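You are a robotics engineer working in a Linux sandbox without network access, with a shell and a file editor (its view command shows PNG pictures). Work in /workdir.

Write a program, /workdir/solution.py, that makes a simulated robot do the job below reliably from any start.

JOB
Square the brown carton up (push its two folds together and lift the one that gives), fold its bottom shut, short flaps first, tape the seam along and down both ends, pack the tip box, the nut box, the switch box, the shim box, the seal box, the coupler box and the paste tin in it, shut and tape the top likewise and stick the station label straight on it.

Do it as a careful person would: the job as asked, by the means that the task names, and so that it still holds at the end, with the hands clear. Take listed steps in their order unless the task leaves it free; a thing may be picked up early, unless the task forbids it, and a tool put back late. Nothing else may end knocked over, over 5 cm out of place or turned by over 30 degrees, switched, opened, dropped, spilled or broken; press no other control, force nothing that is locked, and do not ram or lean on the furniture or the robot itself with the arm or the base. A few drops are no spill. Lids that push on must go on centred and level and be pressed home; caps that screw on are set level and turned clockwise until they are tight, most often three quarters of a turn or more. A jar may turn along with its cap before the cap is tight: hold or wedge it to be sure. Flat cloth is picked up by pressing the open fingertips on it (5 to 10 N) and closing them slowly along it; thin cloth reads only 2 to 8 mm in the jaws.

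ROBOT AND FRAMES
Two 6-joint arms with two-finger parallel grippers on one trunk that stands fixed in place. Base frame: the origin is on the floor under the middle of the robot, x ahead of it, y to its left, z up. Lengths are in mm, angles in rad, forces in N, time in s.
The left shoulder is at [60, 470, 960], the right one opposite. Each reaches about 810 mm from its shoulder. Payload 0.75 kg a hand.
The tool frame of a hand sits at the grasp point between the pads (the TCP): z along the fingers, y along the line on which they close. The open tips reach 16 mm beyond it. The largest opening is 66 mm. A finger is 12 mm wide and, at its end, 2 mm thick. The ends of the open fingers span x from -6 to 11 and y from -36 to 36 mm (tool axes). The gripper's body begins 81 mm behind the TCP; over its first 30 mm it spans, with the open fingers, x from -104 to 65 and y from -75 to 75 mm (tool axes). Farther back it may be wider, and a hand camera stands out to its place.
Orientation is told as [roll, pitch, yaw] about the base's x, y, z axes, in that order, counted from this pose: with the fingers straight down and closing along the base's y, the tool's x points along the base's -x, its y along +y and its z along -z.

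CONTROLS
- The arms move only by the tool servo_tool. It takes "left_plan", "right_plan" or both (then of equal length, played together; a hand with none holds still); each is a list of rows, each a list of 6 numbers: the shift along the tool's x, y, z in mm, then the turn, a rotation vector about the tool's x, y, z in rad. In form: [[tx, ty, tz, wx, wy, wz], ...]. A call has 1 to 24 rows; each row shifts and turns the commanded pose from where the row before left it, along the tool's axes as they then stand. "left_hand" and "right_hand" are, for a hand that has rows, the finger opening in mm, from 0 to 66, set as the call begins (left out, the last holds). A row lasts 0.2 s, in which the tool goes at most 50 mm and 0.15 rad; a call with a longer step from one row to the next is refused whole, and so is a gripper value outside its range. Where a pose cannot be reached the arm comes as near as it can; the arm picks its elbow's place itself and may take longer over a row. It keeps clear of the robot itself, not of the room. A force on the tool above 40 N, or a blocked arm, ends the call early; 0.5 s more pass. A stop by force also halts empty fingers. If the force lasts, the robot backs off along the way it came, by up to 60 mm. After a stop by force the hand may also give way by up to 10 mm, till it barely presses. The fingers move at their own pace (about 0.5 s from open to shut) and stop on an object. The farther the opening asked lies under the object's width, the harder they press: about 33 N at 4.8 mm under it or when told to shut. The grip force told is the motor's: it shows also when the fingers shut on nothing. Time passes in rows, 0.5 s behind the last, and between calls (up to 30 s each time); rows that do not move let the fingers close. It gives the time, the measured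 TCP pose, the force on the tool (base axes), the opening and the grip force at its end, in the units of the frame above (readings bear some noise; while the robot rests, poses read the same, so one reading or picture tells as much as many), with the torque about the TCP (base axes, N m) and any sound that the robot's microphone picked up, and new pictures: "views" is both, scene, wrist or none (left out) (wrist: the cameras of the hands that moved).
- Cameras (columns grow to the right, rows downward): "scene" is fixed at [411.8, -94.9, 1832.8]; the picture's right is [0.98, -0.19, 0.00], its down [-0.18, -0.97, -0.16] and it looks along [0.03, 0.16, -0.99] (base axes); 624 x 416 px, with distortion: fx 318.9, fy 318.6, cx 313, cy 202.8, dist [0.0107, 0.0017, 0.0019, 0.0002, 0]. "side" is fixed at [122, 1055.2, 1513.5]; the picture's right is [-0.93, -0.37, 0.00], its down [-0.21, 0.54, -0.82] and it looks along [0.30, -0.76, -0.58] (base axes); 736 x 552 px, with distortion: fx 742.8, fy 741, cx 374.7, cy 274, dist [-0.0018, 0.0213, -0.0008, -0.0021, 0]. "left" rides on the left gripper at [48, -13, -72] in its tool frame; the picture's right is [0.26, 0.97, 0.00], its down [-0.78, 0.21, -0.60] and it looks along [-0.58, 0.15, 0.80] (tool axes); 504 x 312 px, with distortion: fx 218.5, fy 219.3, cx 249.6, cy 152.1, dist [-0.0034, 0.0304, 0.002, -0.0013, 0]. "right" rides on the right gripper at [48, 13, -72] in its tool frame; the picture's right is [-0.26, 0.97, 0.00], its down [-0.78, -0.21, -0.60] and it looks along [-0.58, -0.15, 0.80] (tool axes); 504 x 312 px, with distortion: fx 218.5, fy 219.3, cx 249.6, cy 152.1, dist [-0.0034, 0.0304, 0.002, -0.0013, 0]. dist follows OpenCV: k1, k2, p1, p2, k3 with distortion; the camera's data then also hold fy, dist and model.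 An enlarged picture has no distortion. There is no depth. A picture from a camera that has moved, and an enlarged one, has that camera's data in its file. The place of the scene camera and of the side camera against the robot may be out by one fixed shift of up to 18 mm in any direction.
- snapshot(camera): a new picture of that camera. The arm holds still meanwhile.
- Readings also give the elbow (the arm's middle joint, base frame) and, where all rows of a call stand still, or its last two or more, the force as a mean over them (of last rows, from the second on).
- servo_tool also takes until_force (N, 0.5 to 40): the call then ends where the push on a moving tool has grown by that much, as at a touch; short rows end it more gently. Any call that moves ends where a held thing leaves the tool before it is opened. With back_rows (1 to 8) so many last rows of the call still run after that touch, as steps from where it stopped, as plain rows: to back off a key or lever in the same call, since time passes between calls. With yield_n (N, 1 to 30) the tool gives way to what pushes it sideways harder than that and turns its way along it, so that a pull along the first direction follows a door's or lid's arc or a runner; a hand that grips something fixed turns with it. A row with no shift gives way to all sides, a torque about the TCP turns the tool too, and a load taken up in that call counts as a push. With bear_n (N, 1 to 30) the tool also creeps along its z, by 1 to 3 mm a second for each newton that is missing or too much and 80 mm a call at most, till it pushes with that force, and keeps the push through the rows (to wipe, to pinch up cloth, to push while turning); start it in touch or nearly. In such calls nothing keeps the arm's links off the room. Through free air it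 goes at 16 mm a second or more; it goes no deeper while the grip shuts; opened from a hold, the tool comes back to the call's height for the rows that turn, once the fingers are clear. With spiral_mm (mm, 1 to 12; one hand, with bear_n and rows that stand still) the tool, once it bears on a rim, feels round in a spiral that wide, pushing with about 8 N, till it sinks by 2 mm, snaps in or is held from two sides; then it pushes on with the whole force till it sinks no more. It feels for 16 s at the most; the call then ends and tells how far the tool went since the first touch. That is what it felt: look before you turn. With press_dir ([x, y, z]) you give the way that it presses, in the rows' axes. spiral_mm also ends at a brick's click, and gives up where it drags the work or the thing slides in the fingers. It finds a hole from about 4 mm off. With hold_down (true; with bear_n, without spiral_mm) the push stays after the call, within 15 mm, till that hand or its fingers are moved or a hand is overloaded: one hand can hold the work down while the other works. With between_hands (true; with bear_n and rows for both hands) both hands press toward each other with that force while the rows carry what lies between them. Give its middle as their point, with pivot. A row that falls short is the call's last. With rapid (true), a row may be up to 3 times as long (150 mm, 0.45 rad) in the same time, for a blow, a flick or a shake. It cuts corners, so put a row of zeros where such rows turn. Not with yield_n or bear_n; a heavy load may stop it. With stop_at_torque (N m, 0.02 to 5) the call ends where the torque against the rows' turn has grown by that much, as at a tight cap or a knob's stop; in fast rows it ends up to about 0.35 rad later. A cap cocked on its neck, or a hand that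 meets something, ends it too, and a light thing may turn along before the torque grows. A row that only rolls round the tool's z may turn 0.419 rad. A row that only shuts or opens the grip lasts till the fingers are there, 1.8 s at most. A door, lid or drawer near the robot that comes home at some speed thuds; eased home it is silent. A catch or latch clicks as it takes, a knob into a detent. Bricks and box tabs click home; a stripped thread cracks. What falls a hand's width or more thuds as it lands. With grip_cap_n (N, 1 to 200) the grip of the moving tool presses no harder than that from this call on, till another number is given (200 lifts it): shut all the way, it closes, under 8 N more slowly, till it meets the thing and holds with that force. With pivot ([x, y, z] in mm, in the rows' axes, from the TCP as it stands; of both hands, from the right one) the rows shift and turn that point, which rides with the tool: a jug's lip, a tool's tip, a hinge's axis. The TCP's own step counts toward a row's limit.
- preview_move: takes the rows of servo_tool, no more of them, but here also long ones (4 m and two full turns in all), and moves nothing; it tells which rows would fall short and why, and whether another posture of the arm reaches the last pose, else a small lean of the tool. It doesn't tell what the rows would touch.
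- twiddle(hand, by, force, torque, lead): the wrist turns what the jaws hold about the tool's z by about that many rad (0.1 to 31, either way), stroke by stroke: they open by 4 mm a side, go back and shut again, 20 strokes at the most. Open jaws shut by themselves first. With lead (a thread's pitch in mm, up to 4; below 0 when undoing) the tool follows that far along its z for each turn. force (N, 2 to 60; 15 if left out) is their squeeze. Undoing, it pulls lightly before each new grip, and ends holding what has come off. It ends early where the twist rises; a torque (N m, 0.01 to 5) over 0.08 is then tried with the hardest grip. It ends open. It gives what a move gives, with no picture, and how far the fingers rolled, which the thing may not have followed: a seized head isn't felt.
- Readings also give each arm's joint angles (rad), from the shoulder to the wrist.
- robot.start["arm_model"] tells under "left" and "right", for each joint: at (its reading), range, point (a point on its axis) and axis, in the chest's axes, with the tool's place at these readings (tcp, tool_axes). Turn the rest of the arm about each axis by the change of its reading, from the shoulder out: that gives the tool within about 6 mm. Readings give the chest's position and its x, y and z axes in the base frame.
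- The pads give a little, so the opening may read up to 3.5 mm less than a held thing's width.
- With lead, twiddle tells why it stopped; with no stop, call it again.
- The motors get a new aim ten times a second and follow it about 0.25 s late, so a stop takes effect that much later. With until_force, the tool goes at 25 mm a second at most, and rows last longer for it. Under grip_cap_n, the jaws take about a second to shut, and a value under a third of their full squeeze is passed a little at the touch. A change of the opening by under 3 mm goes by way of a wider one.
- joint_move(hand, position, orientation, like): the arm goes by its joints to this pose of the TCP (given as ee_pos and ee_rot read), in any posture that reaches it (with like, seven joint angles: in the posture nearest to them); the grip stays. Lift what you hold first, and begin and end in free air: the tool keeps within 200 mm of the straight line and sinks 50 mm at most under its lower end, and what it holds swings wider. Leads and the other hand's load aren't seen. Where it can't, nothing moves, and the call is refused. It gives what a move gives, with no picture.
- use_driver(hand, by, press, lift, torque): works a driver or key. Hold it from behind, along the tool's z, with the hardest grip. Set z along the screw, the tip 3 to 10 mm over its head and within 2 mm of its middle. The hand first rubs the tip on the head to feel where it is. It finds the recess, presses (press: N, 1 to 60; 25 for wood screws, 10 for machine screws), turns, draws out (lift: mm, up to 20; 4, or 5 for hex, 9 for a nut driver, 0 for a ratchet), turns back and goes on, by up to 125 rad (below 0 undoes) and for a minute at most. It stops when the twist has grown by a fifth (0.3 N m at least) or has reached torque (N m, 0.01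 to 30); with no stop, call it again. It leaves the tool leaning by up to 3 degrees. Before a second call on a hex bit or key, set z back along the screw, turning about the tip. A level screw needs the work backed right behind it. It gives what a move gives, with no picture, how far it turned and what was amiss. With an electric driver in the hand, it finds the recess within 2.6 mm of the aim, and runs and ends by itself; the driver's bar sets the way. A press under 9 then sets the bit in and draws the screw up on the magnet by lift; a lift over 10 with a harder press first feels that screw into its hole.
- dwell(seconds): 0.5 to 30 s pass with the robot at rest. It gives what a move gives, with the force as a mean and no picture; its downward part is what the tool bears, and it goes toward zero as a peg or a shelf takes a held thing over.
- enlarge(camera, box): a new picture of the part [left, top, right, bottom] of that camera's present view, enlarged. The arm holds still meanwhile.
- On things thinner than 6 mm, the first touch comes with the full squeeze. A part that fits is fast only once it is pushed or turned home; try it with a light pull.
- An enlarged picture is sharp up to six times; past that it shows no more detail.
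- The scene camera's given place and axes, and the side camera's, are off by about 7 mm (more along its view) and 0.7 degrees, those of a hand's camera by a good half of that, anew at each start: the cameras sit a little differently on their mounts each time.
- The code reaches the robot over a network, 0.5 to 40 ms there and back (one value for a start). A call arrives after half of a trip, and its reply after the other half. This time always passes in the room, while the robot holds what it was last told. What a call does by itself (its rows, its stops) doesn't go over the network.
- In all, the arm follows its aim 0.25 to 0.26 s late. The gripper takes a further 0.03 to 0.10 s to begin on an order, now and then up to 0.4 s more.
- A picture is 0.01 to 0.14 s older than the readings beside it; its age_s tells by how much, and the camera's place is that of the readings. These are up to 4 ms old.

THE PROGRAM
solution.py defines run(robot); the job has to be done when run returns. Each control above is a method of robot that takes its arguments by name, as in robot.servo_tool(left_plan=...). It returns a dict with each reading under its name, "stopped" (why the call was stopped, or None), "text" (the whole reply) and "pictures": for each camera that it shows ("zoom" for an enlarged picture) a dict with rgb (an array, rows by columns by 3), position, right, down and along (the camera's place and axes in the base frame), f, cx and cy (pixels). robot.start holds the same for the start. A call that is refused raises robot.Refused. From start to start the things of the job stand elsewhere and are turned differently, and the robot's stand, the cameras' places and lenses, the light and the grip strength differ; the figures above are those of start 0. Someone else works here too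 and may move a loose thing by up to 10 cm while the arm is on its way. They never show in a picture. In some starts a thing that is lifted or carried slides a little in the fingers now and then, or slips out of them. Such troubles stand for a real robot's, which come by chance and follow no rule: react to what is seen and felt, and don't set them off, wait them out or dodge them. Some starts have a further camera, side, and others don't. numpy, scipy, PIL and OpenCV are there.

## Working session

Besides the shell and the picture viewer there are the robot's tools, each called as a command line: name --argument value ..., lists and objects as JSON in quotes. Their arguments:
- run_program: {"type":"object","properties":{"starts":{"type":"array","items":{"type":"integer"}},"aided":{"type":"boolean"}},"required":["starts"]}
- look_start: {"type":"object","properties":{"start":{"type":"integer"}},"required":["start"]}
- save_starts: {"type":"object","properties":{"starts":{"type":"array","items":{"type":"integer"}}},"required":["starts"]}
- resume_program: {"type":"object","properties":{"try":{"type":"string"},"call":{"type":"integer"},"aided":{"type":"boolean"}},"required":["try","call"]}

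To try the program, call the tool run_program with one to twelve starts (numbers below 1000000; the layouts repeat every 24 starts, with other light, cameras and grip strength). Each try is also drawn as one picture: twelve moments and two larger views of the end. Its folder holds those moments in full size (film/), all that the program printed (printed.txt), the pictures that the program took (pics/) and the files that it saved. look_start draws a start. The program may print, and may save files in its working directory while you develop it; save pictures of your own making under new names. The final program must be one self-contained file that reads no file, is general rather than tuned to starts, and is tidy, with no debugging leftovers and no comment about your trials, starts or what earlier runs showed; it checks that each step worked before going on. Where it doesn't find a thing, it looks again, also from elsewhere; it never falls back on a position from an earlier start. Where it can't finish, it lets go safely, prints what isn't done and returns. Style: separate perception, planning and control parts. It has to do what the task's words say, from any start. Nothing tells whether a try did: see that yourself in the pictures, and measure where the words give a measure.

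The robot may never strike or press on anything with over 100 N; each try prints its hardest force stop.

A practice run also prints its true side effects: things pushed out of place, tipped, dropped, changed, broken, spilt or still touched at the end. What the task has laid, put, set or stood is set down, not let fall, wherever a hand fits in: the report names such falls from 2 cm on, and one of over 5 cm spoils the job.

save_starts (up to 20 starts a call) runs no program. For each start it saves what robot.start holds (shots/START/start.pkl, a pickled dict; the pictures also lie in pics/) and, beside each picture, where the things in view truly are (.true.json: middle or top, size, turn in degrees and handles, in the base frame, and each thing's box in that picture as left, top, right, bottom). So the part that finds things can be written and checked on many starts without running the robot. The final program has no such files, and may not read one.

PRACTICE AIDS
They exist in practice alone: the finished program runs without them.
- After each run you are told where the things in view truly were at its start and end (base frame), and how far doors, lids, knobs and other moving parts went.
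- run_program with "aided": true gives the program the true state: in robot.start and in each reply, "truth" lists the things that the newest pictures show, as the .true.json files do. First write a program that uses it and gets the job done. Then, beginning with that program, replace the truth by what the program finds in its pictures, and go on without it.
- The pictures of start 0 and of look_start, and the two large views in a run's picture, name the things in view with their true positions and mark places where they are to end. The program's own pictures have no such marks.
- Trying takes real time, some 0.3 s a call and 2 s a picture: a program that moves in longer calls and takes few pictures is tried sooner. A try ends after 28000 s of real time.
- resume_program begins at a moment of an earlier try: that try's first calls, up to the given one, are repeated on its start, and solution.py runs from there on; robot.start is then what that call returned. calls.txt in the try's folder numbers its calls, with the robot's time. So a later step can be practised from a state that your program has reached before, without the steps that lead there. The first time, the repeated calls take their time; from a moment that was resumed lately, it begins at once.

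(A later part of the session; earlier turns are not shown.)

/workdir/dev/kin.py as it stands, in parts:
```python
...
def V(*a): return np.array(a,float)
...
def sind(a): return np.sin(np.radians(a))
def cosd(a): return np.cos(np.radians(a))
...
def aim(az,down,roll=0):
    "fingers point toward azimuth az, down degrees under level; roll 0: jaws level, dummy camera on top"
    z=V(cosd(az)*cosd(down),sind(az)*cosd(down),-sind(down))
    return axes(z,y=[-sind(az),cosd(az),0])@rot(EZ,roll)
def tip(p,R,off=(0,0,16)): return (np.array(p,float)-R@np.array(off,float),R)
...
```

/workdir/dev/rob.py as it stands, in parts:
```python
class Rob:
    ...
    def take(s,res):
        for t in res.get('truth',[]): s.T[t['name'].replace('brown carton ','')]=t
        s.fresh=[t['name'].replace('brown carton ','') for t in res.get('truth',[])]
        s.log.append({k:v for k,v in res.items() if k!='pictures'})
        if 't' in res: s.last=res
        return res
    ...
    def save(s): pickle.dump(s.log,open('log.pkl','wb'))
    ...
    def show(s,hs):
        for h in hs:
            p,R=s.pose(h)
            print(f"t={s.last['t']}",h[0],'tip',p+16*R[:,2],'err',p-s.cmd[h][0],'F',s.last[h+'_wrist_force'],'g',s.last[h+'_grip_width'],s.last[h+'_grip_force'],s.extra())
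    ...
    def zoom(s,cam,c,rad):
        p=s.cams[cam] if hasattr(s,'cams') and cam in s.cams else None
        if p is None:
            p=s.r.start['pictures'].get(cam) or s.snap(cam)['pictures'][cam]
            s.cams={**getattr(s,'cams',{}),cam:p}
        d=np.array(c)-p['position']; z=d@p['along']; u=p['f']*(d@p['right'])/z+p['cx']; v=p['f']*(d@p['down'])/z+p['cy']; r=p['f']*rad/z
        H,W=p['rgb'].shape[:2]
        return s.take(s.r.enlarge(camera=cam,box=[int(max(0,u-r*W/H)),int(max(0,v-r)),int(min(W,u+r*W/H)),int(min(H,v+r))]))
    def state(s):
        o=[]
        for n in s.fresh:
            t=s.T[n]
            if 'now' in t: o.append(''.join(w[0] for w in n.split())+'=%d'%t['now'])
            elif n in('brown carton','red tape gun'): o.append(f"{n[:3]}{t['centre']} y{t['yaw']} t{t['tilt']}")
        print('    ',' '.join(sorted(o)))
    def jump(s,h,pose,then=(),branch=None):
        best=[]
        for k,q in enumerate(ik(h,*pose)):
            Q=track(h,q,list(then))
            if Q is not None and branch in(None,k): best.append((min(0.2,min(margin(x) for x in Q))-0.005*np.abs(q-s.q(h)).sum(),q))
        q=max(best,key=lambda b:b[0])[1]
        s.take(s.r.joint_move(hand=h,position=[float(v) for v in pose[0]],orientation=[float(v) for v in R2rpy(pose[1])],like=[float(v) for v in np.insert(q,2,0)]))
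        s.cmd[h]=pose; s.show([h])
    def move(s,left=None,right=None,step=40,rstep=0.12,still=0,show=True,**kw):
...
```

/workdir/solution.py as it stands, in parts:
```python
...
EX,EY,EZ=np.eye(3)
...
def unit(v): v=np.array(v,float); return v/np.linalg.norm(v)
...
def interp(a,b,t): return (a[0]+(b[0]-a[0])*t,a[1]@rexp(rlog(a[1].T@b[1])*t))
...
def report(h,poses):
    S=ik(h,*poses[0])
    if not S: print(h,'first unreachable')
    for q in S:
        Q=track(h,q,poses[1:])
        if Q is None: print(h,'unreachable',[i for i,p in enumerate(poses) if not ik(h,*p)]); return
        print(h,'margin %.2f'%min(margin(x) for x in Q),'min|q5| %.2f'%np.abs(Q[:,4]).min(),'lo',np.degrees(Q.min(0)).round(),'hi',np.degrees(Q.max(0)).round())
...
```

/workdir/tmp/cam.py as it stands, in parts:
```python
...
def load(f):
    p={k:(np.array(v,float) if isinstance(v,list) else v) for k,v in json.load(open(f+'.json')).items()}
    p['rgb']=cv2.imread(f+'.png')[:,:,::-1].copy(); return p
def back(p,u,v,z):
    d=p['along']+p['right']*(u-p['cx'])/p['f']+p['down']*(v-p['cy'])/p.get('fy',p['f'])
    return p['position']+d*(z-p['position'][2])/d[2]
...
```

resume_program --try "runs/007_start12" --call 11 --aided true

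```text
start 12: the program ran to its end; ended at 100 s after 29 calls; force stops 0; side effects: none; picture: runs/013_start12/film.png
truly, at the start (base frame, mm): brown carton middle [413.0, 105.0, 742.0], turned -90.0 degrees; tip box middle [298.0, 305.0, 756.0], turned -87.0 degrees; brown carton inside top [368.0, 105.0, 828.0], turned -90.0 degrees; nut box middle [298.0, 410.0, 758.0], turned -94.0 degrees; switch box middle [378.0, 305.0, 754.0], turned -92.0 degrees; shim box middle [378.0, 410.0, 751.0], turned -85.0 degrees; seal box middle [458.0, 305.0, 755.0], turned -88.0 degrees; coupler box middle [458.0, 410.0, 755.0], turned -93.0 degrees; paste tin middle [538.0, 330.0, 757.0], turned -90.0 degrees; station label middle [403.0, -445.0, 815.0], turned -90.0 degrees; brown carton back bottom flap middle [319.0, -65.0, 752.0], turned to 0.0 degrees (shut 90.0, open 0.0); brown carton back wall middle [413.0, -65.0, 752.0], turned to 178.0 degrees (shut 90.0, open 0.0); brown carton front bottom flap middle [319.0, 105.0, 742.0], turned to 0.0 degrees (shut 90.0, open 0.0); brown carton left bottom flap middle [323.0, 140.0, 749.0], turned to 0.0 degrees (shut 90.0, open 0.0); brown carton left wall middle [413.0, 140.0, 749.0], turned to 2.0 degrees (shut 90.0, open 0.0); brown carton left top flap middle [503.0, 140.0, 749.0], turned to 0.0 degrees (shut 90.0, open 0.0)
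truly, at the end (base frame, mm): brown carton middle [410.0, 96.0, 742.0], turned -92.0 degrees; tip box middle [298.0, 305.0, 756.0], turned -87.0 degrees; brown carton inside top [366.0, 98.0, 828.0], turned -92.0 degrees; nut box middle [298.0, 410.0, 758.0], turned -94.0 degrees; switch box middle [376.0, 314.0, 754.0], turned -92.0 degrees; shim box middle [378.0, 410.0, 751.0], turned -85.0 degrees; seal box middle [458.0, 305.0, 755.0], turned -88.0 degrees; coupler box middle [458.0, 410.0, 755.0], turned -93.0 degrees; paste tin middle [538.0, 330.0, 757.0], turned -90.0 degrees; station label middle [403.0, -445.0, 815.0], turned -90.0 degrees; brown carton left wall middle [412.0, 138.0, 777.0], turned to 22.0 degrees (shut 90.0, open 0.0); red tape gun middle [431.0, -288.0, 769.0], turned 5.0 degrees; brown carton left bottom flap middle [322.0, 142.0, 777.0], turned to 0.0 degrees (shut 90.0, open 0.0); brown carton left top flap middle [502.0, 134.0, 777.0], turned to 0.0 degrees (shut 90.0, open 0.0); brown carton front bottom flap middle [317.0, 100.0, 742.0], turned to 0.7 degrees (shut 90.0, open 0.0); brown carton right wall middle [402.0, -103.0, 774.0], turned to 22.0 degrees (shut 90.0, open 0.0)
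truly, parts that move: brown carton back bottom flap turns from 90 (shut) to 0 (open) degrees: 0 at the start, 0 to 0 on the way, 0 at the end; brown carton back wall turns from 90 (shut) to 0 (open) degrees: 178 at the start, 116.2 to 178 on the way, 158 at the end; brown carton front bottom flap turns from 90 (shut) to 0 (open) degrees: 0 at the start, 0 to 0.7 on the way, 0.7 at the end; brown carton left bottom flap turns from 90 (shut) to 0 (open) degrees: 0 at the start, 0 to 0 on the way, 0 at the end; brown carton left wall turns from 90 (shut) to 0 (open) degrees: 2 at the start, 2 to 104.9 on the way, 22 at the end; brown carton left top flap turns from 90 (shut) to 0 (open) degrees: 0 at the start, 0 to 0 on the way, 0 at the end; brown carton right wall turns from 90 (shut) to 0 (open) degrees: 63.8 at the start, 22 to 104.9 on the way, 22 at the end; brown carton right bottom flap turns from 90 (shut) to 0 (open) degrees: -0 at the start, -0 to -0 on the way, -0 at the end
9 101.9 747. ] err [ -3.1 -10.1   3. ] F [0.9, 1.0, 4.6] g 50.1 0.3 
t=20.1 r tip [ 400.  -120.7  896.2] err [-4.8  2.2 -2.9] F [-5.4, -6.6, 2.4] g 49.5 0.1 
     bro[411.0, -30.0, 747.0] y-91.0 t2 lbf=0 ltf=0 lw=104 rbf=0 rtf=0 rw=104
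t=25.4 l tip [393.1  50.7 949.3] err [-11.6  -9.3  -0.7] F [-5.7, 5.2, 0.8] g 50.0 0.1 
     bbf=0 bro[412.0, 84.0, 742.0] y-93.0 t0 btf=0 bw=118 rbf=0 rtf=0 rw=61
t=26.8 l tip [395.5  48.2 917.2] err [ -9.3 -11.8   5.2] F [0.7, 0.2, 3.1] g 50.0 0.1 
     bbf=0 bro[412.0, 84.0, 742.0] y-93.0 t0 btf=0 bw=118 rbf=0 rtf=0 rw=61
t=28.1 r tip [ 404.3 -251.3  941.7] err [-0.4  8.7 -8.3] F [7.2, 1.6, -5.1] g 49.6 0.2 
     bbf=0 bro[412.0, 84.0, 742.0] y-93.0 t0 btf=0 bw=145 lbf=0 ltf=0 lw=34
     bbf=0 bro[412.0, 84.0, 742.0] y-93.0 t0 btf=0 bw=145 lbf=0 ltf=0 lw=34
t=36.2 l tip [398.8 258.1 891.6] err [ -5.9 -13.2  -2.6] F [5.2, -1.8, -2.2] g 50.0 0.1 
     bro[411.0, 88.0, 742.0] y-93.0 t0 bw=148 lbf=0 ltf=0 lw=31 red[431.0, -288.0, 769.0] y5.0 t0 rw=31
     bro[411.0, 88.0, 742.0] y-93.0 t0 bw=148 lbf=0 ltf=0 lw=31 red[431.0, -288.0, 769.0] y5.0 t0 rw=31
     bro[411.0, 88.0, 742.0] y-93.0 t0 bw=148 lbf=0 ltf=0 lw=31 red[431.0, -288.0, 769.0] y5.0 t0 rw=31
t=50.7 l tip [401.  296.3 872.8] err [ -3.9 -12.5   2.5] F [1.4, -0.1, 3.6] g 50.0 0.1 
     bro[411.0, 92.0, 742.0] y-92.0 t0 bw=152 lbf=0 ltf=0 lw=28 red[431.0, -288.0, 769.0] y5.0 t0 rw=28
     bro[411.0, 92.0, 742.0] y-92.0 t0 fbf=0 lbf=0 ltf=0 lw=28 red[431.0, -288.0, 769.0] y5.0 t0 rw=28
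     bro[411.0, 92.0, 742.0] y-92.0 t0 fbf=0 lbf=0 ltf=0 lw=28 red[431.0, -288.0, 769.0] y5.0 t0 rw=28
t=66.1 l tip [399.3 326.3 840.1] err [ -5.5 -12.5   2.5] F [1.3, 0.0, 2.9] g 50.0 0.0 
     bro[411.0, 94.0, 742.0] y-92.0 t0 bw=155 lbf=0 ltf=0 lw=25 red[431.0, -288.0, 769.0] y5.0 t0 rw=25
     bro[411.0, 94.0, 742.0] y-92.0 t0 fbf=0 lbf=0 ltf=0 lw=25 red[431.0, -288.0, 769.0] y5.0 t0 rw=25
     bro[411.0, 94.0, 742.0] y-92.0 t0 fbf=0 lbf=0 ltf=0 lw=25 red[431.0, -288.0, 769.0] y5.0 t0 rw=25
t=83.0 l tip [400.  344.4 799.9] err [ -4.8 -14.8   1.7] F [-0.5, 0.2, 2.2] g 50.0 0.1 
     bro[410.0, 96.0, 742.0] y-92.0 t0 bw=158 lbf=0 ltf=0 lw=22 red[431.0, -288.0, 769.0] y5.0 t0 rw=22
     bro[410.0, 96.0, 742.0] y-92.0 t0 fbf=0 lbf=0 ltf=0 lw=22 red[431.0, -288.0, 769.0] y5.0 t0 rw=22
     bro[410.0, 96.0, 742.0] y-92.0 t0 fbf=0 lbf=0 ltf=0 lw=22 red[431.0, -288.0, 769.0] y5.0 t0 rw=22
     bro[410.0, 96.0, 742.0] y-92.0 t0 fbf=0 lbf=0 ltf=0 lw=22 red[431.0, -288.0, 769.0] y5.0 t0 rw=22
```

```bash
cd /workdir; ./sh '*zoom' 3
```

```text
22:46
runs/013_start12
```

View /workdir/tmp/a.png

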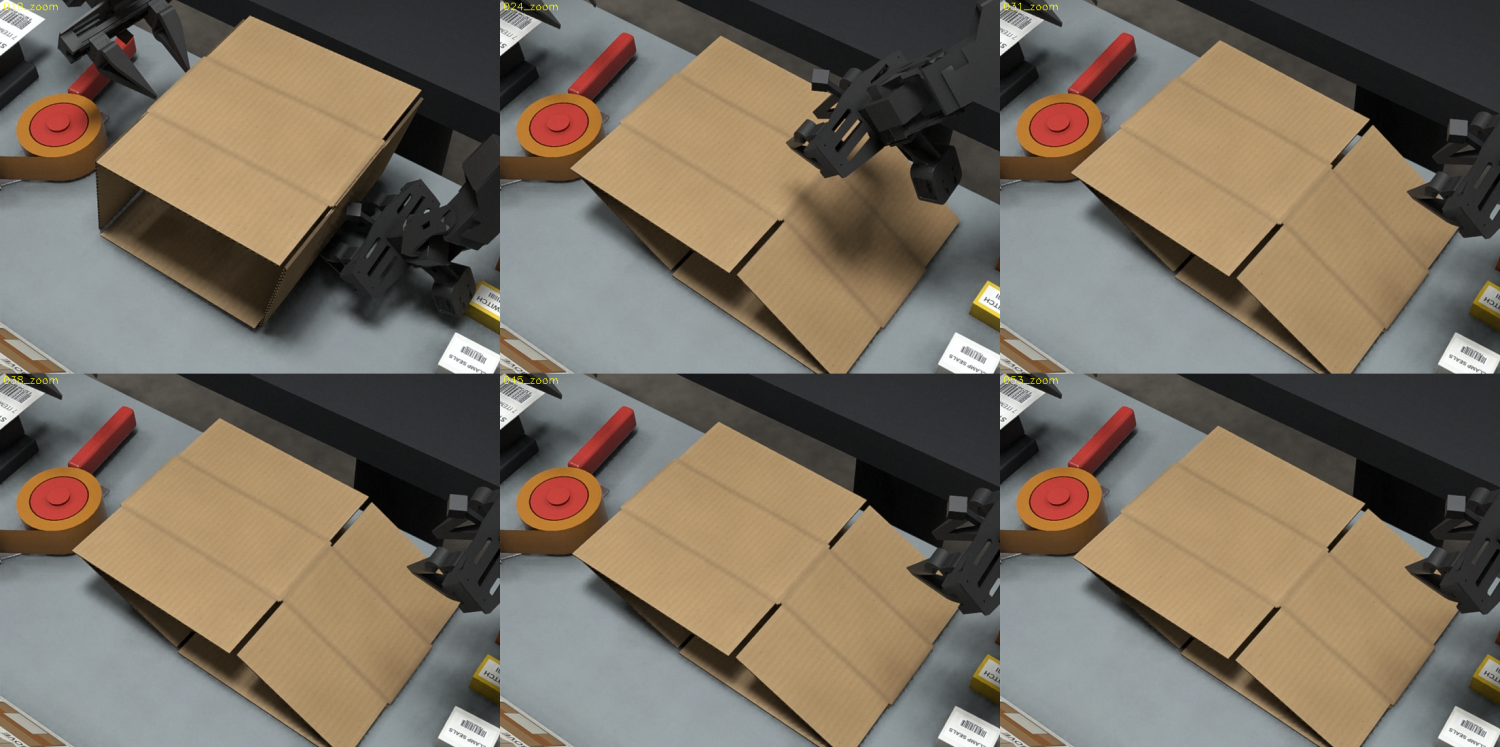

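```bash
cd /workdir; python3 -c "
import pickle
L=pickle.load(open('runs/013_start12/log.pkl','rb'))
print([(l.get('t'),[t['now'] for t in l.get('truth',[]) if 't wall' in t['name']][:1]) for l in L if 't' in l])"
cat > dev/e9.py <<'E'
def run(robot):
    r=Rob(robot)
    def geo(a,yl,lean):
        H=V(405,yl-240,742)
        return tip(H+V(0,252,2),aim(90,90+lean)),tip(H+V(0,-cosd(a),sind(a))*158+V(0,-sind(a),-cosd(a))*5,aim(80,26))
    G=[geo(*w) for w in [(64,228,17),(70,170,20),(80,120,30),(88,100,40),(98,100,42)]]
    r.move(left=[g[0] for g in G],right=[g[1] for g in G],step=10,right_hand=50)
    r.state()
    for i in range(3): r.take(robot.dwell(seconds=30)); r.state(); r.show(['left','right'])
    for y in (130,160,190,220):
        r.move(left=tip([405,y,760 if y<140 else 800],aim(90,132)),step=15); r.state()
    r.move(right=tip([405,-260,950],aim(80,26)),step=10); r.state()
    for i in range(3): r.take(robot.dwell(seconds=10)); r.state()
    r.zoom('side',[413,0,820],220); r.state()
    r.save()
E
./mk e9.py
```

```text
[(16.0, [63.8]), (20.1, [104.8]), (25.4, [61.9]), (26.8, [61.9]), (28.1, [34.8]), (29.1, [34.8]), (34.5, [31.2]), (36.2, [31.2]), (40.6, [31.2]), (42.2, [31.2]), (47.5, [28.0]), (50.7, [28.0]), (56.0, [28.0]), (57.6, [28.0]), (63.0, [25.0]), (66.1, [25.0]), (71.5, [25.0]), (73.1, [25.0]), (78.4, [22.0]), (83.0, [22.0]), (88.3, [22.0]), (89.9, [22.0]), (100.5, [22.0])]
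```

resume_program --try "runs/007_start12" --call 11 --aided true

```text
start 12: the program ran to its end; ended at 151 s after 14 calls; force stops 0; side effects: none; picture: runs/014_start12/film.png
truly, at the start (base frame, mm): brown carton middle [413.0, 105.0, 742.0], turned -90.0 degrees; tip box middle [298.0, 305.0, 756.0], turned -87.0 degrees; brown carton inside top [368.0, 105.0, 828.0], turned -90.0 degrees; nut box middle [298.0, 410.0, 758.0], turned -94.0 degrees; switch box middle [378.0, 305.0, 754.0], turned -92.0 degrees; shim box middle [378.0, 410.0, 751.0], turned -85.0 degrees; seal box middle [458.0, 305.0, 755.0], turned -88.0 degrees; coupler box middle [458.0, 410.0, 755.0], turned -93.0 degrees; paste tin middle [538.0, 330.0, 757.0], turned -90.0 degrees; station label middle [403.0, -445.0, 815.0], turned -90.0 degrees; brown carton back bottom flap middle [319.0, -65.0, 752.0], turned to 0.0 degrees (shut 90.0, open 0.0); brown carton back wall middle [413.0, -65.0, 752.0], turned to 178.0 degrees (shut 90.0, open 0.0); brown carton front bottom flap middle [319.0, 105.0, 742.0], turned to 0.0 degrees (shut 90.0, open 0.0); brown carton left bottom flap middle [323.0, 140.0, 749.0], turned to 0.0 degrees (shut 90.0, open 0.0); brown carton left wall middle [413.0, 140.0, 749.0], turned to 2.0 degrees (shut 90.0, open 0.0); brown carton left top flap middle [503.0, 140.0, 749.0], turned to 0.0 degrees (shut 90.0, open 0.0)
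truly, at the end (base frame, mm): brown carton middle [417.0, 21.0, 742.0], turned -93.0 degrees; tip box middle [298.0, 305.0, 756.0], turned -87.0 degrees; brown carton inside top [373.0, 24.0, 828.0], turned -93.0 degrees; nut box middle [298.0, 410.0, 758.0], turned -94.0 degrees; switch box middle [375.0, 316.0, 754.0], turned -92.0 degrees; shim box middle [378.0, 410.0, 751.0], turned -85.0 degrees; seal box middle [458.0, 305.0, 755.0], turned -88.0 degrees; coupler box middle [458.0, 410.0, 755.0], turned -93.0 degrees; paste tin middle [538.0, 330.0, 757.0], turned -90.0 degrees; station label middle [403.0, -445.0, 815.0], turned -90.0 degrees; brown carton left wall middle [421.0, 86.0, 808.0], turned to 47.9 degrees (shut 90.0, open 0.0); brown carton left bottom flap middle [331.0, 91.0, 808.0], turned to -0.0 degrees (shut 90.0, open 0.0); brown carton left top flap middle [510.0, 81.0, 808.0], turned to -0.0 degrees (shut 90.0, open 0.0); brown carton right wall middle [408.0, -157.0, 806.0], turned to 47.9 degrees (shut 90.0, open 0.0); red tape gun middle [431.0, -288.0, 769.0], turned 5.0 degrees; brown carton back wall middle [411.0, -92.0, 872.0], turned to 132.1 degrees (shut 90.0, open 0.0)
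truly, parts that move: brown carton back bottom flap turns from 90 (shut) to 0 (open) degrees: 0 at the start, 0 to 0 on the way, 0 at the end; brown carton back wall turns from 90 (shut) to 0 (open) degrees: 178 at the start, 79.9 to 178 on the way, 132.1 at the end; brown carton front bottom flap turns from 90 (shut) to 0 (open) degrees: 0 at the start, 0 to 0 on the way, 0 at the end; brown carton left bottom flap turns from 90 (shut) to 0 (open) degrees: 0 at the start, 0 to 0 on the way, -0 at the end; brown carton left wall turns from 90 (shut) to 0 (open) degrees: 2 at the start, 2 to 105.4 on the way, 47.9 at the end; brown carton left top flap turns from 90 (shut) to 0 (open) degrees: 0 at the start, 0 to 0 on the way, -0 at the end; brown carton right wall turns from 90 (shut) to 0 (open) degrees: 63.8 at the start, 47.9 to 105.4 on the way, 47.9 at the end; brown carton right bottom flap turns from 90 (shut) to 0 (open) degrees: -0 at the start, -0 to -0 on the way, 0 at the end
t=20.1 l tip [401.9 101.9 747. ] err [ -3.1 -10.1   3. ] F [0.9, 1.0, 4.6] g 50.1 0.3 
t=20.1 r tip [ 400.  -120.7  896.2] err [-4.8  2.2 -2.9] F [-5.4, -6.6, 2.4] g 49.5 0.1 
     bro[411.0, -30.0, 747.0] y-91.0 t2 lbf=0 ltf=0 lw=104 rbf=0 rtf=0 rw=104
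     bro[412.0, -28.0, 747.0] y-91.0 t3 lbf=0 ltf=0 lw=105 rbf=0 rtf=0 rw=105
t=50.7 l tip [402.8 103.6 746.8] err [-2.2 -8.4  2.8] F [0.5, 2.2, 6.5] g 50.0 0.0 
t=50.7 r tip [ 400.9 -118.4  896.1] err [-4.   4.5 -3. ] F [-1.1, -3.9, 1.2] g 49.6 0.1 
     bro[412.0, -28.0, 747.0] y-91.0 t3 lbf=0 ltf=0 lw=105 rbf=0 rtf=0 rw=105
t=81.2 l tip [403.1 104.1 746.7] err [-1.9 -7.9  2.7] F [0.2, 2.9, 5.7] g 50.0 0.0 
t=81.2 r tip [ 400.6 -117.7  895.6] err [-4.2  5.2 -3.5] F [-1.0, -3.8, 0.7] g 49.6 0.1 
     bro[412.0, -28.0, 747.0] y-91.0 t3 lbf=0 ltf=0 lw=105 rbf=0 rtf=0 rw=105
t=111.7 l tip [403.2 104.2 746.9] err [-1.8 -7.8  2.9] F [-0.3, 1.9, 5.5] g 50.0 0.2 
t=111.7 r tip [ 400.5 -117.4  895.5] err [-4.3  5.5 -3.6] F [-1.9, -3.0, 1.7] g 49.5 0.0 
t=112.7 l tip [396.3 118.9 752. ] err [ -8.4 -11.2  -8. ] F [5.1, -3.1, -6.2] g 50.0 0.0 
     bro[410.0, -18.0, 742.0] y-91.0 t0 lbf=0 ltf=0 lw=100 rbf=0 rtf=0 rw=100
t=114.0 l tip [395.9 147.  793. ] err [ -8.8 -13.   -7. ] F [5.6, -4.2, -5.4] g 50.0 0.0 
     bro[410.0, -18.0, 742.0] y-91.0 t0 lbf=0 ltf=0 lw=100 rbf=0 rtf=0 rw=100
t=115.0 l tip [396.  176.2 793. ] err [ -8.7 -13.8  -7. ] F [6.1, -4.2, -6.0] g 50.0 0.0 
     bro[410.0, -18.0, 742.0] y-91.0 t0 lbf=0 ltf=0 lw=100 rbf=0 rtf=0 rw=100
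t=115.9 l tip [397.4 206.9 793.5] err [ -7.3 -13.1  -6.5] F [6.3, -2.1, -5.6] g 50.0 0.0 
     bro[410.0, -18.0, 742.0] y-91.0 t0 bw=79 lbf=0 lw=100 rbf=0 rtf=0 rw=100
t=119.5 r tip [ 403.7 -251.2  942.6] err [-1.   8.8 -7.4] F [7.0, 1.5, -4.2] g 49.6 0.1 
     bro[417.0, 21.0, 742.0] y-93.0 t0 bw=132 lbf=0 ltf=0 lw=47 red[431.0, -288.0, 769.0] y5.0 t0 rw=47
     bro[417.0, 21.0, 742.0] y-93.0 t0 bw=132 lbf=0 ltf=0 lw=47 red[431.0, -288.0, 769.0] y5.0 t0 rw=47
     bro[417.0, 21.0, 742.0] y-93.0 t0 bw=132 lbf=0 ltf=0 lw=47 red[431.0, -288.0, 769.0] y5.0 t0 rw=47
     bro[417.0, 21.0, 742.0] y-93.0 t0 bw=132 lbf=0 ltf=0 lw=47 red[431.0, -288.0, 769.0] y5.0 t0 rw=47
     bro[417.0, 21.0, 742.0] y-93.0 t0 bw=132 lbf=0 ltf=0 lw=47 red[431.0, -288.0, 769.0] y5.0 t0 rw=47
```

```bash
cd /workdir
cat > dev/truth.py <<'E'
from scipy.optimize import least_squares
SIDES=('front','left','back','right')
def wall_frames(a):
    c,s=85*cosd(a),85*sind(a)
    K=[V(-120+c,-s,0),V(120+c,-s,0),V(120-c,s,0),V(-120-c,s,0)]
    return {n:((K[i]+K[(i+1)%4])/2,unit(K[(i+1)%4]-K[i]),np.cross(unit(K[(i+1)%4]-K[i]),EZ)) for i,n in enumerate(SIDES)}
def true_carton(truth):
    T={t['name'].replace('brown carton ',''):t for t in truth}
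    a=[T[n]['now'] if n!='back wall' else 180-T[n]['now'] for n in T if n.endswith('wall')]
    a=a[0] if a else 90
    F=wall_frames(a); A=[];B=[]; ang={}
    for n,t in T.items():
        w=n.split()
        if n=='brown carton': A.append(F['front'][0]+F['front'][2]*1.75); B.append(t['centre'])
        elif n=='inside': A.append(F['front'][0]+V(0,85,-45)); B.append(t['top'])
        elif n.endswith('wall'): A.append(F[w[0]][0]+F[w[0]][2]*1.75); B.append(t['centre'])
        elif n.endswith('flap'):
            m,d,o=F[w[0]]; sg=1 if w[1]=='top' else -1
            p=m+o*1.75+EZ*sg*(50.5 if w[0] in('front','back') else 47)
            A+=[p,p+43*(EZ*sg*cosd(t['now'])-o*sind(t['now']))]; B+=[t['pivot'],t['centre']]; ang[w[0][0]+w[1][0]]=t['now']
    if len(A)<3: return None
    A=np.array(A);B=np.array(B,float)
    R,res=Rot.align_vectors(B-B.mean(0),A-A.mean(0)); R=R.as_matrix()
    return B.mean(0)-R@A.mean(0),R,a,ang,res/np.sqrt(len(A))
def carton(r,show=True):
    c,R,a,ang,res=true_carton(r.log[-1]['truth'])
    if show: print('     C',c,'u az %.1f el %.1f'%(np.degrees(np.arctan2(R[1,0],R[0,0])),np.degrees(np.arcsin(R[2,0]))),'w',(R[:,2]*100).round(),'a',a,' '.join(f'{k}={v:.0f}' for k,v in sorted(ang.items())),'res %.1f'%res)
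    return c,R,a,ang
E
cat > dev/e10.py <<'E'
def fork(H,a,press=0,push=0,back=0):
    "jaws upright round the rising fold"
    down=np.interp(a,[0,30,60,90,140],[65,50,38,45,62]); R=aim(90,down,90)
    F=H+V(0,-cosd(a),sind(a))*(170-press)
    lo=R@V(0,-20,16); hi=R@V(0,20,16)
    if lo[2]>hi[2]: lo,hi=hi,lo
    n1=V(0,-sind(a),-cosd(a)); d1=V(0,cosd(a),-sind(a))
    s=min(np.interp(a,[0,20,60,70],[-2,4,20,60]),((hi-lo)[2]+3.5*n1[2]-3.5)/max(sind(a),0.1))
    return (F+d1*s+n1*3.5-lo-R[:,2]*back,R)
def run(robot):
    r=Rob(robot)
    RL=aim(90,107); H=V(413,-15,743.5)
    r.jump('left',tip([413,240,800],RL))
    f0=fork(H,0)
    r.jump('right',(f0[0]+V(0,-10,60),f0[1]),[fork(H,a) for a in range(0,141,10)])
    r.move(left=tip([413,236,746],RL),right=(f0[0]+V(0,-10,3),f0[1]),left_hand=50,right_hand=40,step=15)
    r.move(left=tip([413,228,744],RL),right=(f0[0]+V(0,2,3),f0[1]),step=5)
    r.zoom('side',[413,0,800],200); carton(r)
    r.move(right=[fork(H,a) for a in (5,10,15,20,30)],step=8); carton(r)
    S=[(40,0,17),(50,-10,19),(60,-20,21),(70,-30,23),(75,-35,25)]
    r.move(right=[fork(H+V(0,d,0),a,(a>65)*4) for a,d,l in S],left=[tip([413,230+d,744],aim(90,90+l)) for a,d,l in S],step=10)
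    r.zoom('side',[413,0,800],200); carton(r)
    H=H+V(0,-35,0)
    r.move(left=[tip([413,215,780],RL),tip([413,350,900],RL)]); carton(r)
    for amax in (125,135,145):
        a=carton(r,False)[2]
        if amax>125: r.move(right=fork(H,a,back=25)); r.move(right=fork(H,a,5),step=10)
        r.move(right=[fork(H,b,5) for b in np.linspace(a,amax,8)],step=12); r.zoom('side',[413,0,800],200); carton(r)
        r.move(right=[fork(H,b,5) for b in np.linspace(amax,90,6)],step=12); carton(r)
        r.move(right=fork(H,90,back=80),step=8); carton(r)
    r.zoom('side',[413,0,800],200)
    r.save()
E
sed -i 's#dev/rob.py#dev/rob.py dev/truth.py#' mk; ./mk e10.py;  python3 -c "
from solution import *
H=V(413,-15,743.5)
report('right',[fork(H,a) for a in range(0,141,10)])
for a in (0,20,60,70,90,140): print(fork(H,a)[0])
print(true_carton(pickle.load(open('runs/014_start12/log.pkl','rb'))[-1]['truth']))"
```

```text
right margin 0.12 min|q5| 0.58 lo [ 28.  24.  28.  18.  33. -20.] hi [ 54.  63. 108.  72.  67.  50.]
right margin -0.95 min|q5| 0.58 lo [  28.   24.   28. -162.  -67.  160.] hi [  54.   63.  108. -108.  -33.  230.]
[ 413.  -175.6  763. ]
[ 413.  -165.   821.6]
[413.  -93.3 897.3]
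[413.  -66.3 901.9]
[413.  -15.7 914.2]
[413.  101.7 861. ]
(array([414.2, -35.4, 807. ]), array([[ 0.1, -0. ,  1. ],
       [ 1. ,  0. , -0.1],
       [-0. ,  1. ,  0. ]]), 47.9, {'lb': -0.0, 'lt': -0.0}, np.float64(0.5738535204863918))
```

run_program --starts '[12]' --aided true

```text
start 12: the program ran to its end; ended at 64 s after 29 calls; force stops 0; side effects: none; picture: runs/015_start12/film.png
truly, at the start (base frame, mm): brown carton middle [413.0, 105.0, 742.0], turned -90.0 degrees; tip box middle [298.0, 305.0, 756.0], turned -87.0 degrees; brown carton inside top [368.0, 105.0, 828.0], turned -90.0 degrees; nut box middle [298.0, 410.0, 758.0], turned -94.0 degrees; switch box middle [378.0, 305.0, 754.0], turned -92.0 degrees; shim box middle [378.0, 410.0, 751.0], turned -85.0 degrees; seal box middle [458.0, 305.0, 755.0], turned -88.0 degrees; coupler box middle [458.0, 410.0, 755.0], turned -93.0 degrees; paste tin middle [538.0, 330.0, 757.0], turned -90.0 degrees; station label middle [403.0, -445.0, 815.0], turned -90.0 degrees; brown carton back bottom flap middle [319.0, -65.0, 752.0], turned to 0.0 degrees (shut 90.0, open 0.0); brown carton back wall middle [413.0, -65.0, 752.0], turned to 178.0 degrees (shut 90.0, open 0.0); brown carton front bottom flap middle [319.0, 105.0, 742.0], turned to 0.0 degrees (shut 90.0, open 0.0); brown carton left bottom flap middle [323.0, 140.0, 749.0], turned to 0.0 degrees (shut 90.0, open 0.0); brown carton left wall middle [413.0, 140.0, 749.0], turned to 2.0 degrees (shut 90.0, open 0.0); brown carton left top flap middle [503.0, 140.0, 749.0], turned to 0.0 degrees (shut 90.0, open 0.0)
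truly, at the end (base frame, mm): brown carton middle [409.0, 83.0, 742.0], turned -88.0 degrees; tip box middle [298.0, 305.0, 756.0], turned -87.0 degrees; brown carton inside top [364.0, 81.0, 828.0], turned -88.0 degrees; nut box middle [298.0, 410.0, 758.0], turned -94.0 degrees; switch box middle [378.0, 305.0, 754.0], turned -92.0 degrees; shim box middle [378.0, 410.0, 751.0], turned -85.0 degrees; seal box middle [458.0, 305.0, 755.0], turned -88.0 degrees; coupler box middle [458.0, 410.0, 755.0], turned -93.0 degrees; paste tin middle [538.0, 330.0, 757.0], turned -90.0 degrees; station label middle [403.0, -445.0, 815.0], turned -90.0 degrees; brown carton back wall middle [416.0, -87.0, 752.0], turned to 178.0 degrees (shut 90.0, open 0.0); brown carton back bottom flap middle [322.0, -91.0, 752.0], turned to 0.0 degrees (shut 90.0, open 0.0); brown carton back top flap middle [510.0, -83.0, 752.0], turned to 0.0 degrees (shut 90.0, open 0.0); red tape gun middle [451.0, -306.0, 769.0], turned 3.0 degrees; brown carton left wall middle [407.0, 118.0, 749.0], turned to 2.0 degrees (shut 90.0, open 0.0); brown carton left top flap middle [497.0, 121.0, 749.0], turned to 0.0 degrees (shut 90.0, open 0.0)
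truly, parts that move: brown carton back bottom flap turns from 90 (shut) to 0 (open) degrees: 0 at the start, 0 to 0 on the way, 0 at the end; brown carton back wall turns from 90 (shut) to 0 (open) degrees: 178 at the start, 178 to 178 on the way, 178 at the end; brown carton front bottom flap turns from 90 (shut) to 0 (open) degrees: 0 at the start, 0 to 0 on the way, 0 at the end; brown carton left bottom flap turns from 90 (shut) to 0 (open) degrees: 0 at the start, 0 to 0 on the way, 0 at the end; brown carton left wall turns from 90 (shut) to 0 (open) degrees: 2 at the start, 2 to 2 on the way, 2 at the end; brown carton left top flap turns from 90 (shut) to 0 (open) degrees: 0 at the start, 0 to 0 on the way, 0 at the end; brown carton front top flap turns from 90 (shut) to 0 (open) degrees: 0 at the start, 0 to 0 on the way, 0 at the end; brown carton back top flap turns from 90 (shut) to 0 (open) degrees: 0 at the start, 0 to 0 on the way, 0 at the end
=0 lb=0 lt=0 res 0.5
t=11.6 l tip [422.5 218.5 742.3] err [ 9.3 23.2 -1.6] F [-2.1, 7.4, 4.8] g 49.8 0.0 
t=11.6 r tip [408.4 -79.5 879.8] err [ -4.3  -3.1 -12.4] F [-2.6, -2.1, -1.0] g 40.0 0.1 
     C [413.8   2.4 747.1] u az 90.8 el -0.1 w [100.   1.  -0.] a 2.0 bb=0 ft=0 lb=0 lt=0 res 0.5
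t=13.6 l tip [409.1 348.  886.5] err [ -3.4  -2.1 -13.5] F [-0.1, -0.1, -4.4] g 50.0 0.1 
     C [412.5  -2.1 746.9] u az 92.5 el -0.2 w [100.   4.   0.] a 2.0 bb=0 bt=0 fb=0 ft=0 res 0.5
t=23.5 r tip [409.6  41.4 860.9] err [ -3.2  -2.7 -10.2] F [-8.3, -10.0, 0.4] g 40.0 0.1 
     C [412.4  -2.1 747. ] u az 92.4 el -0.0 w [100.   4.   0.] a 2.0 fb=0 ft=0 lb=0 lt=0 res 0.6
t=26.4 r tip [410.3 -41.3 878.5] err [ -2.3  -1.6 -19.1] F [8.8, 7.0, -2.4] g 40.0 0.1 
     C [412.5  -2.1 747. ] u az 92.5 el -0.2 w [100.   4.   0.] a 2.0 bb=0 bt=0 fb=0 ft=0 res 0.6
t=29.1 r tip [412.3 -95.9 943.1] err [ -0.5   0.2 -16.1] F [8.7, 5.1, -1.9] g 40.0 0.1 
     C [412.5  -2.1 747.1] u az 92.5 el -0.1 w [100.   4.   0.] a 2.0 bb=0 bt=0 lt=0 res 0.6
t=30.9 r tip [ 413.1 -213.2  777.3] err [ 0.2  1.1 -0. ] F [-0.9, 1.3, 9.6] g 39.4 0.0 
t=32.0 r tip [ 408.4 -201.3  749.5] err [-4.4 -2.7 -5.1] F [-3.0, -0.5, 3.5] g 40.0 0.1 
t=40.1 r tip [409.7  58.9 843. ] err [ -3.1  -3.6 -10.7] F [-9.4, -10.6, 0.9] g 40.0 0.1 
     C [412.4  -2.1 747. ] u az 92.4 el -0.0 w [100.   4.   0.] a 2.0 fb=0 ft=0 lb=0 lt=0 res 0.6
t=42.9 r tip [409.9 -40.4 878.5] err [ -2.8  -0.7 -19.1] F [8.0, 6.9, -3.7] g 40.0 0.0 
     C [412.5  -2.1 747. ] u az 92.5 el -0.2 w [100.   4.   0.] a 2.0 bb=0 bt=0 fb=0 ft=0 res 0.6
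t=45.7 r tip [412.7 -95.5 943.2] err [ -0.1   0.6 -16. ] F [8.5, 5.7, -3.7] g 40.0 0.1 
     C [412.5  -2.1 747.1] u az 92.5 el -0.1 w [100.   4.   0.] a 2.0 bb=0 bt=0 lt=0 res 0.6
t=47.4 r tip [ 410.  -211.7  775.9] err [-2.9  2.7 -1.3] F [1.4, 0.5, 2.9] g 40.0 0.1 
t=48.6 r tip [ 406.4 -202.1  750. ] err [-6.3 -3.5 -4.6] F [-5.2, -3.0, 3.1] g 40.0 0.1 
t=56.9 r tip [410.7  70.4 821.5] err [ -2.1  -4.2 -10.6] F [-9.2, -11.7, 0.8] g 40.0 0.0 
     C [412.4  -2.1 747. ] u az 92.4 el -0.0 w [100.   4.   0.] a 2.0 fb=0 ft=0 lb=0 lt=0 res 0.6
t=60.7 r tip [409.1 -40.3 878.3] err [ -3.5  -0.6 -19.3] F [8.8, 6.1, -3.4] g 40.0 0.1 
     C [412.5  -2.1 747. ] u az 92.5 el -0.2 w [100.   4.   0.] a 2.0 bb=0 bt=0 fb=0 ft=0 res 0.6
t=63.5 r tip [413.3 -95.7 943.8] err [  0.5   0.4 -15.4] F [8.4, 5.1, -3.4] g 40.0 0.1 
     C [412.5  -2.1 747.1] u az 92.5 el -0.1 w [100.   4.   0.] a 2.0 bb=0 bt=0 lt=0 res 0.6
```

```bash
cd /workdir; ./sh '*zoom' 3; head -c 1800 $(ls -dt runs/* | head -1)/printed.txt
```

```text
22:53
runs/015_start12
t=1.7 l tip [410.6 240.9 797.4] err [-2.2  0.8 -2.6] F [0.4, 0.4, 3.0] g 66.0 0.1 
t=3.6 r tip [ 407.9 -181.3  794.5] err [ -4.7  -2.2 -13.9] F [8.5, 5.0, -4.3] g 66.0 0.1 
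t=4.9 l tip [411.3 239.7 744.2] err [-1.5  3.5 -1.8] F [0.0, 0.8, 3.1] g 50.0 0.1 
t=4.9 r tip [ 408.8 -176.8  750.8] err [-4.1  2.1 -0.7] F [1.5, 0.5, 2.9] g 39.9 0.2 
t=6.1 l tip [410.6 237.8 742. ] err [-2.2  9.6 -2. ] F [-10.6, 8.9, 11.5] g 48.8 0.1 
t=6.1 r tip [ 410.1 -174.7  747.6] err [-2.7 -7.7 -3.8] F [-8.9, -6.3, 6.9] g 40.2 0.3 
     C [412.8  19.9 747.2] u az 89.9 el -0.1 w [100.  -0.   0.] a 2.0 bb=0 lb=0 lt=0 res 0.4
t=9.1 r tip [ 407.3 -145.   817.3] err [ -5.3  -3.  -16.8] F [3.6, 2.9, -5.6] g 40.0 0.0 
     C [413.   20.  747.1] u az 90.0 el -0.1 w [100.  -0.   0.] a 2.0 bb=0 bt=0 lb=0 lt=0 res 0.5
t=11.6 l tip [422.5 218.5 742.3] err [ 9.3 23.2 -1.6] F [-2.1, 7.4, 4.8] g 49.8 0.0 
t=11.6 r tip [408.4 -79.5 879.8] err [ -4.3  -3.1 -12.4] F [-2.6, -2.1, -1.0] g 40.0 0.1 
     C [413.8   2.4 747.1] u az 90.8 el -0.1 w [100.   1.  -0.] a 2.0 bb=0 ft=0 lb=0 lt=0 res 0.5
t=13.6 l tip [409.1 348.  886.5] err [ -3.4  -2.1 -13.5] F [-0.1, -0.1, -4.4] g 50.0 0.1 
     C [412.5  -2.1 746.9] u az 92.5 el -0.2 w [100.   4.   0.] a 2.0 bb=0 bt=0 fb=0 ft=0 res 0.5
t=23.5 r tip [409.6  41.4 860.9] err [ -3.2  -2.7 -10.2] F [-8.3, -10.0, 0.4] g 40.0 0.1 
     C [412.4  -2.1 747. ] u az 92.4 el -0.0 w [100.   4.   0.] a 2.0 fb=0 ft=0 lb=0 lt=0 res 0.6
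t=26.4 r tip [410.3 -41.3 878.5] err [ -2.3  -1.6 -19.1] F [8.8, 7.0, -2.4] g 40.0 0.1 
     C [412.5  -2.1 747. ] u az 92.5 el -0.2 w [100.   4.   0.] a 2.0 bb=0 bt=0 fb=0 ft=0 res 0.6
t=29.1 r tip [412.3 -95.9 943.1] err [ -0.5   0.2 -16.1] F [8.7, 5.1, -1.9] g 40.0 0.1 
     C [412.5  -2.1 747.1] u az 92.5 el -0.1 w [100.   4.   0.] a 2.0 bb=0 bt=0 
```

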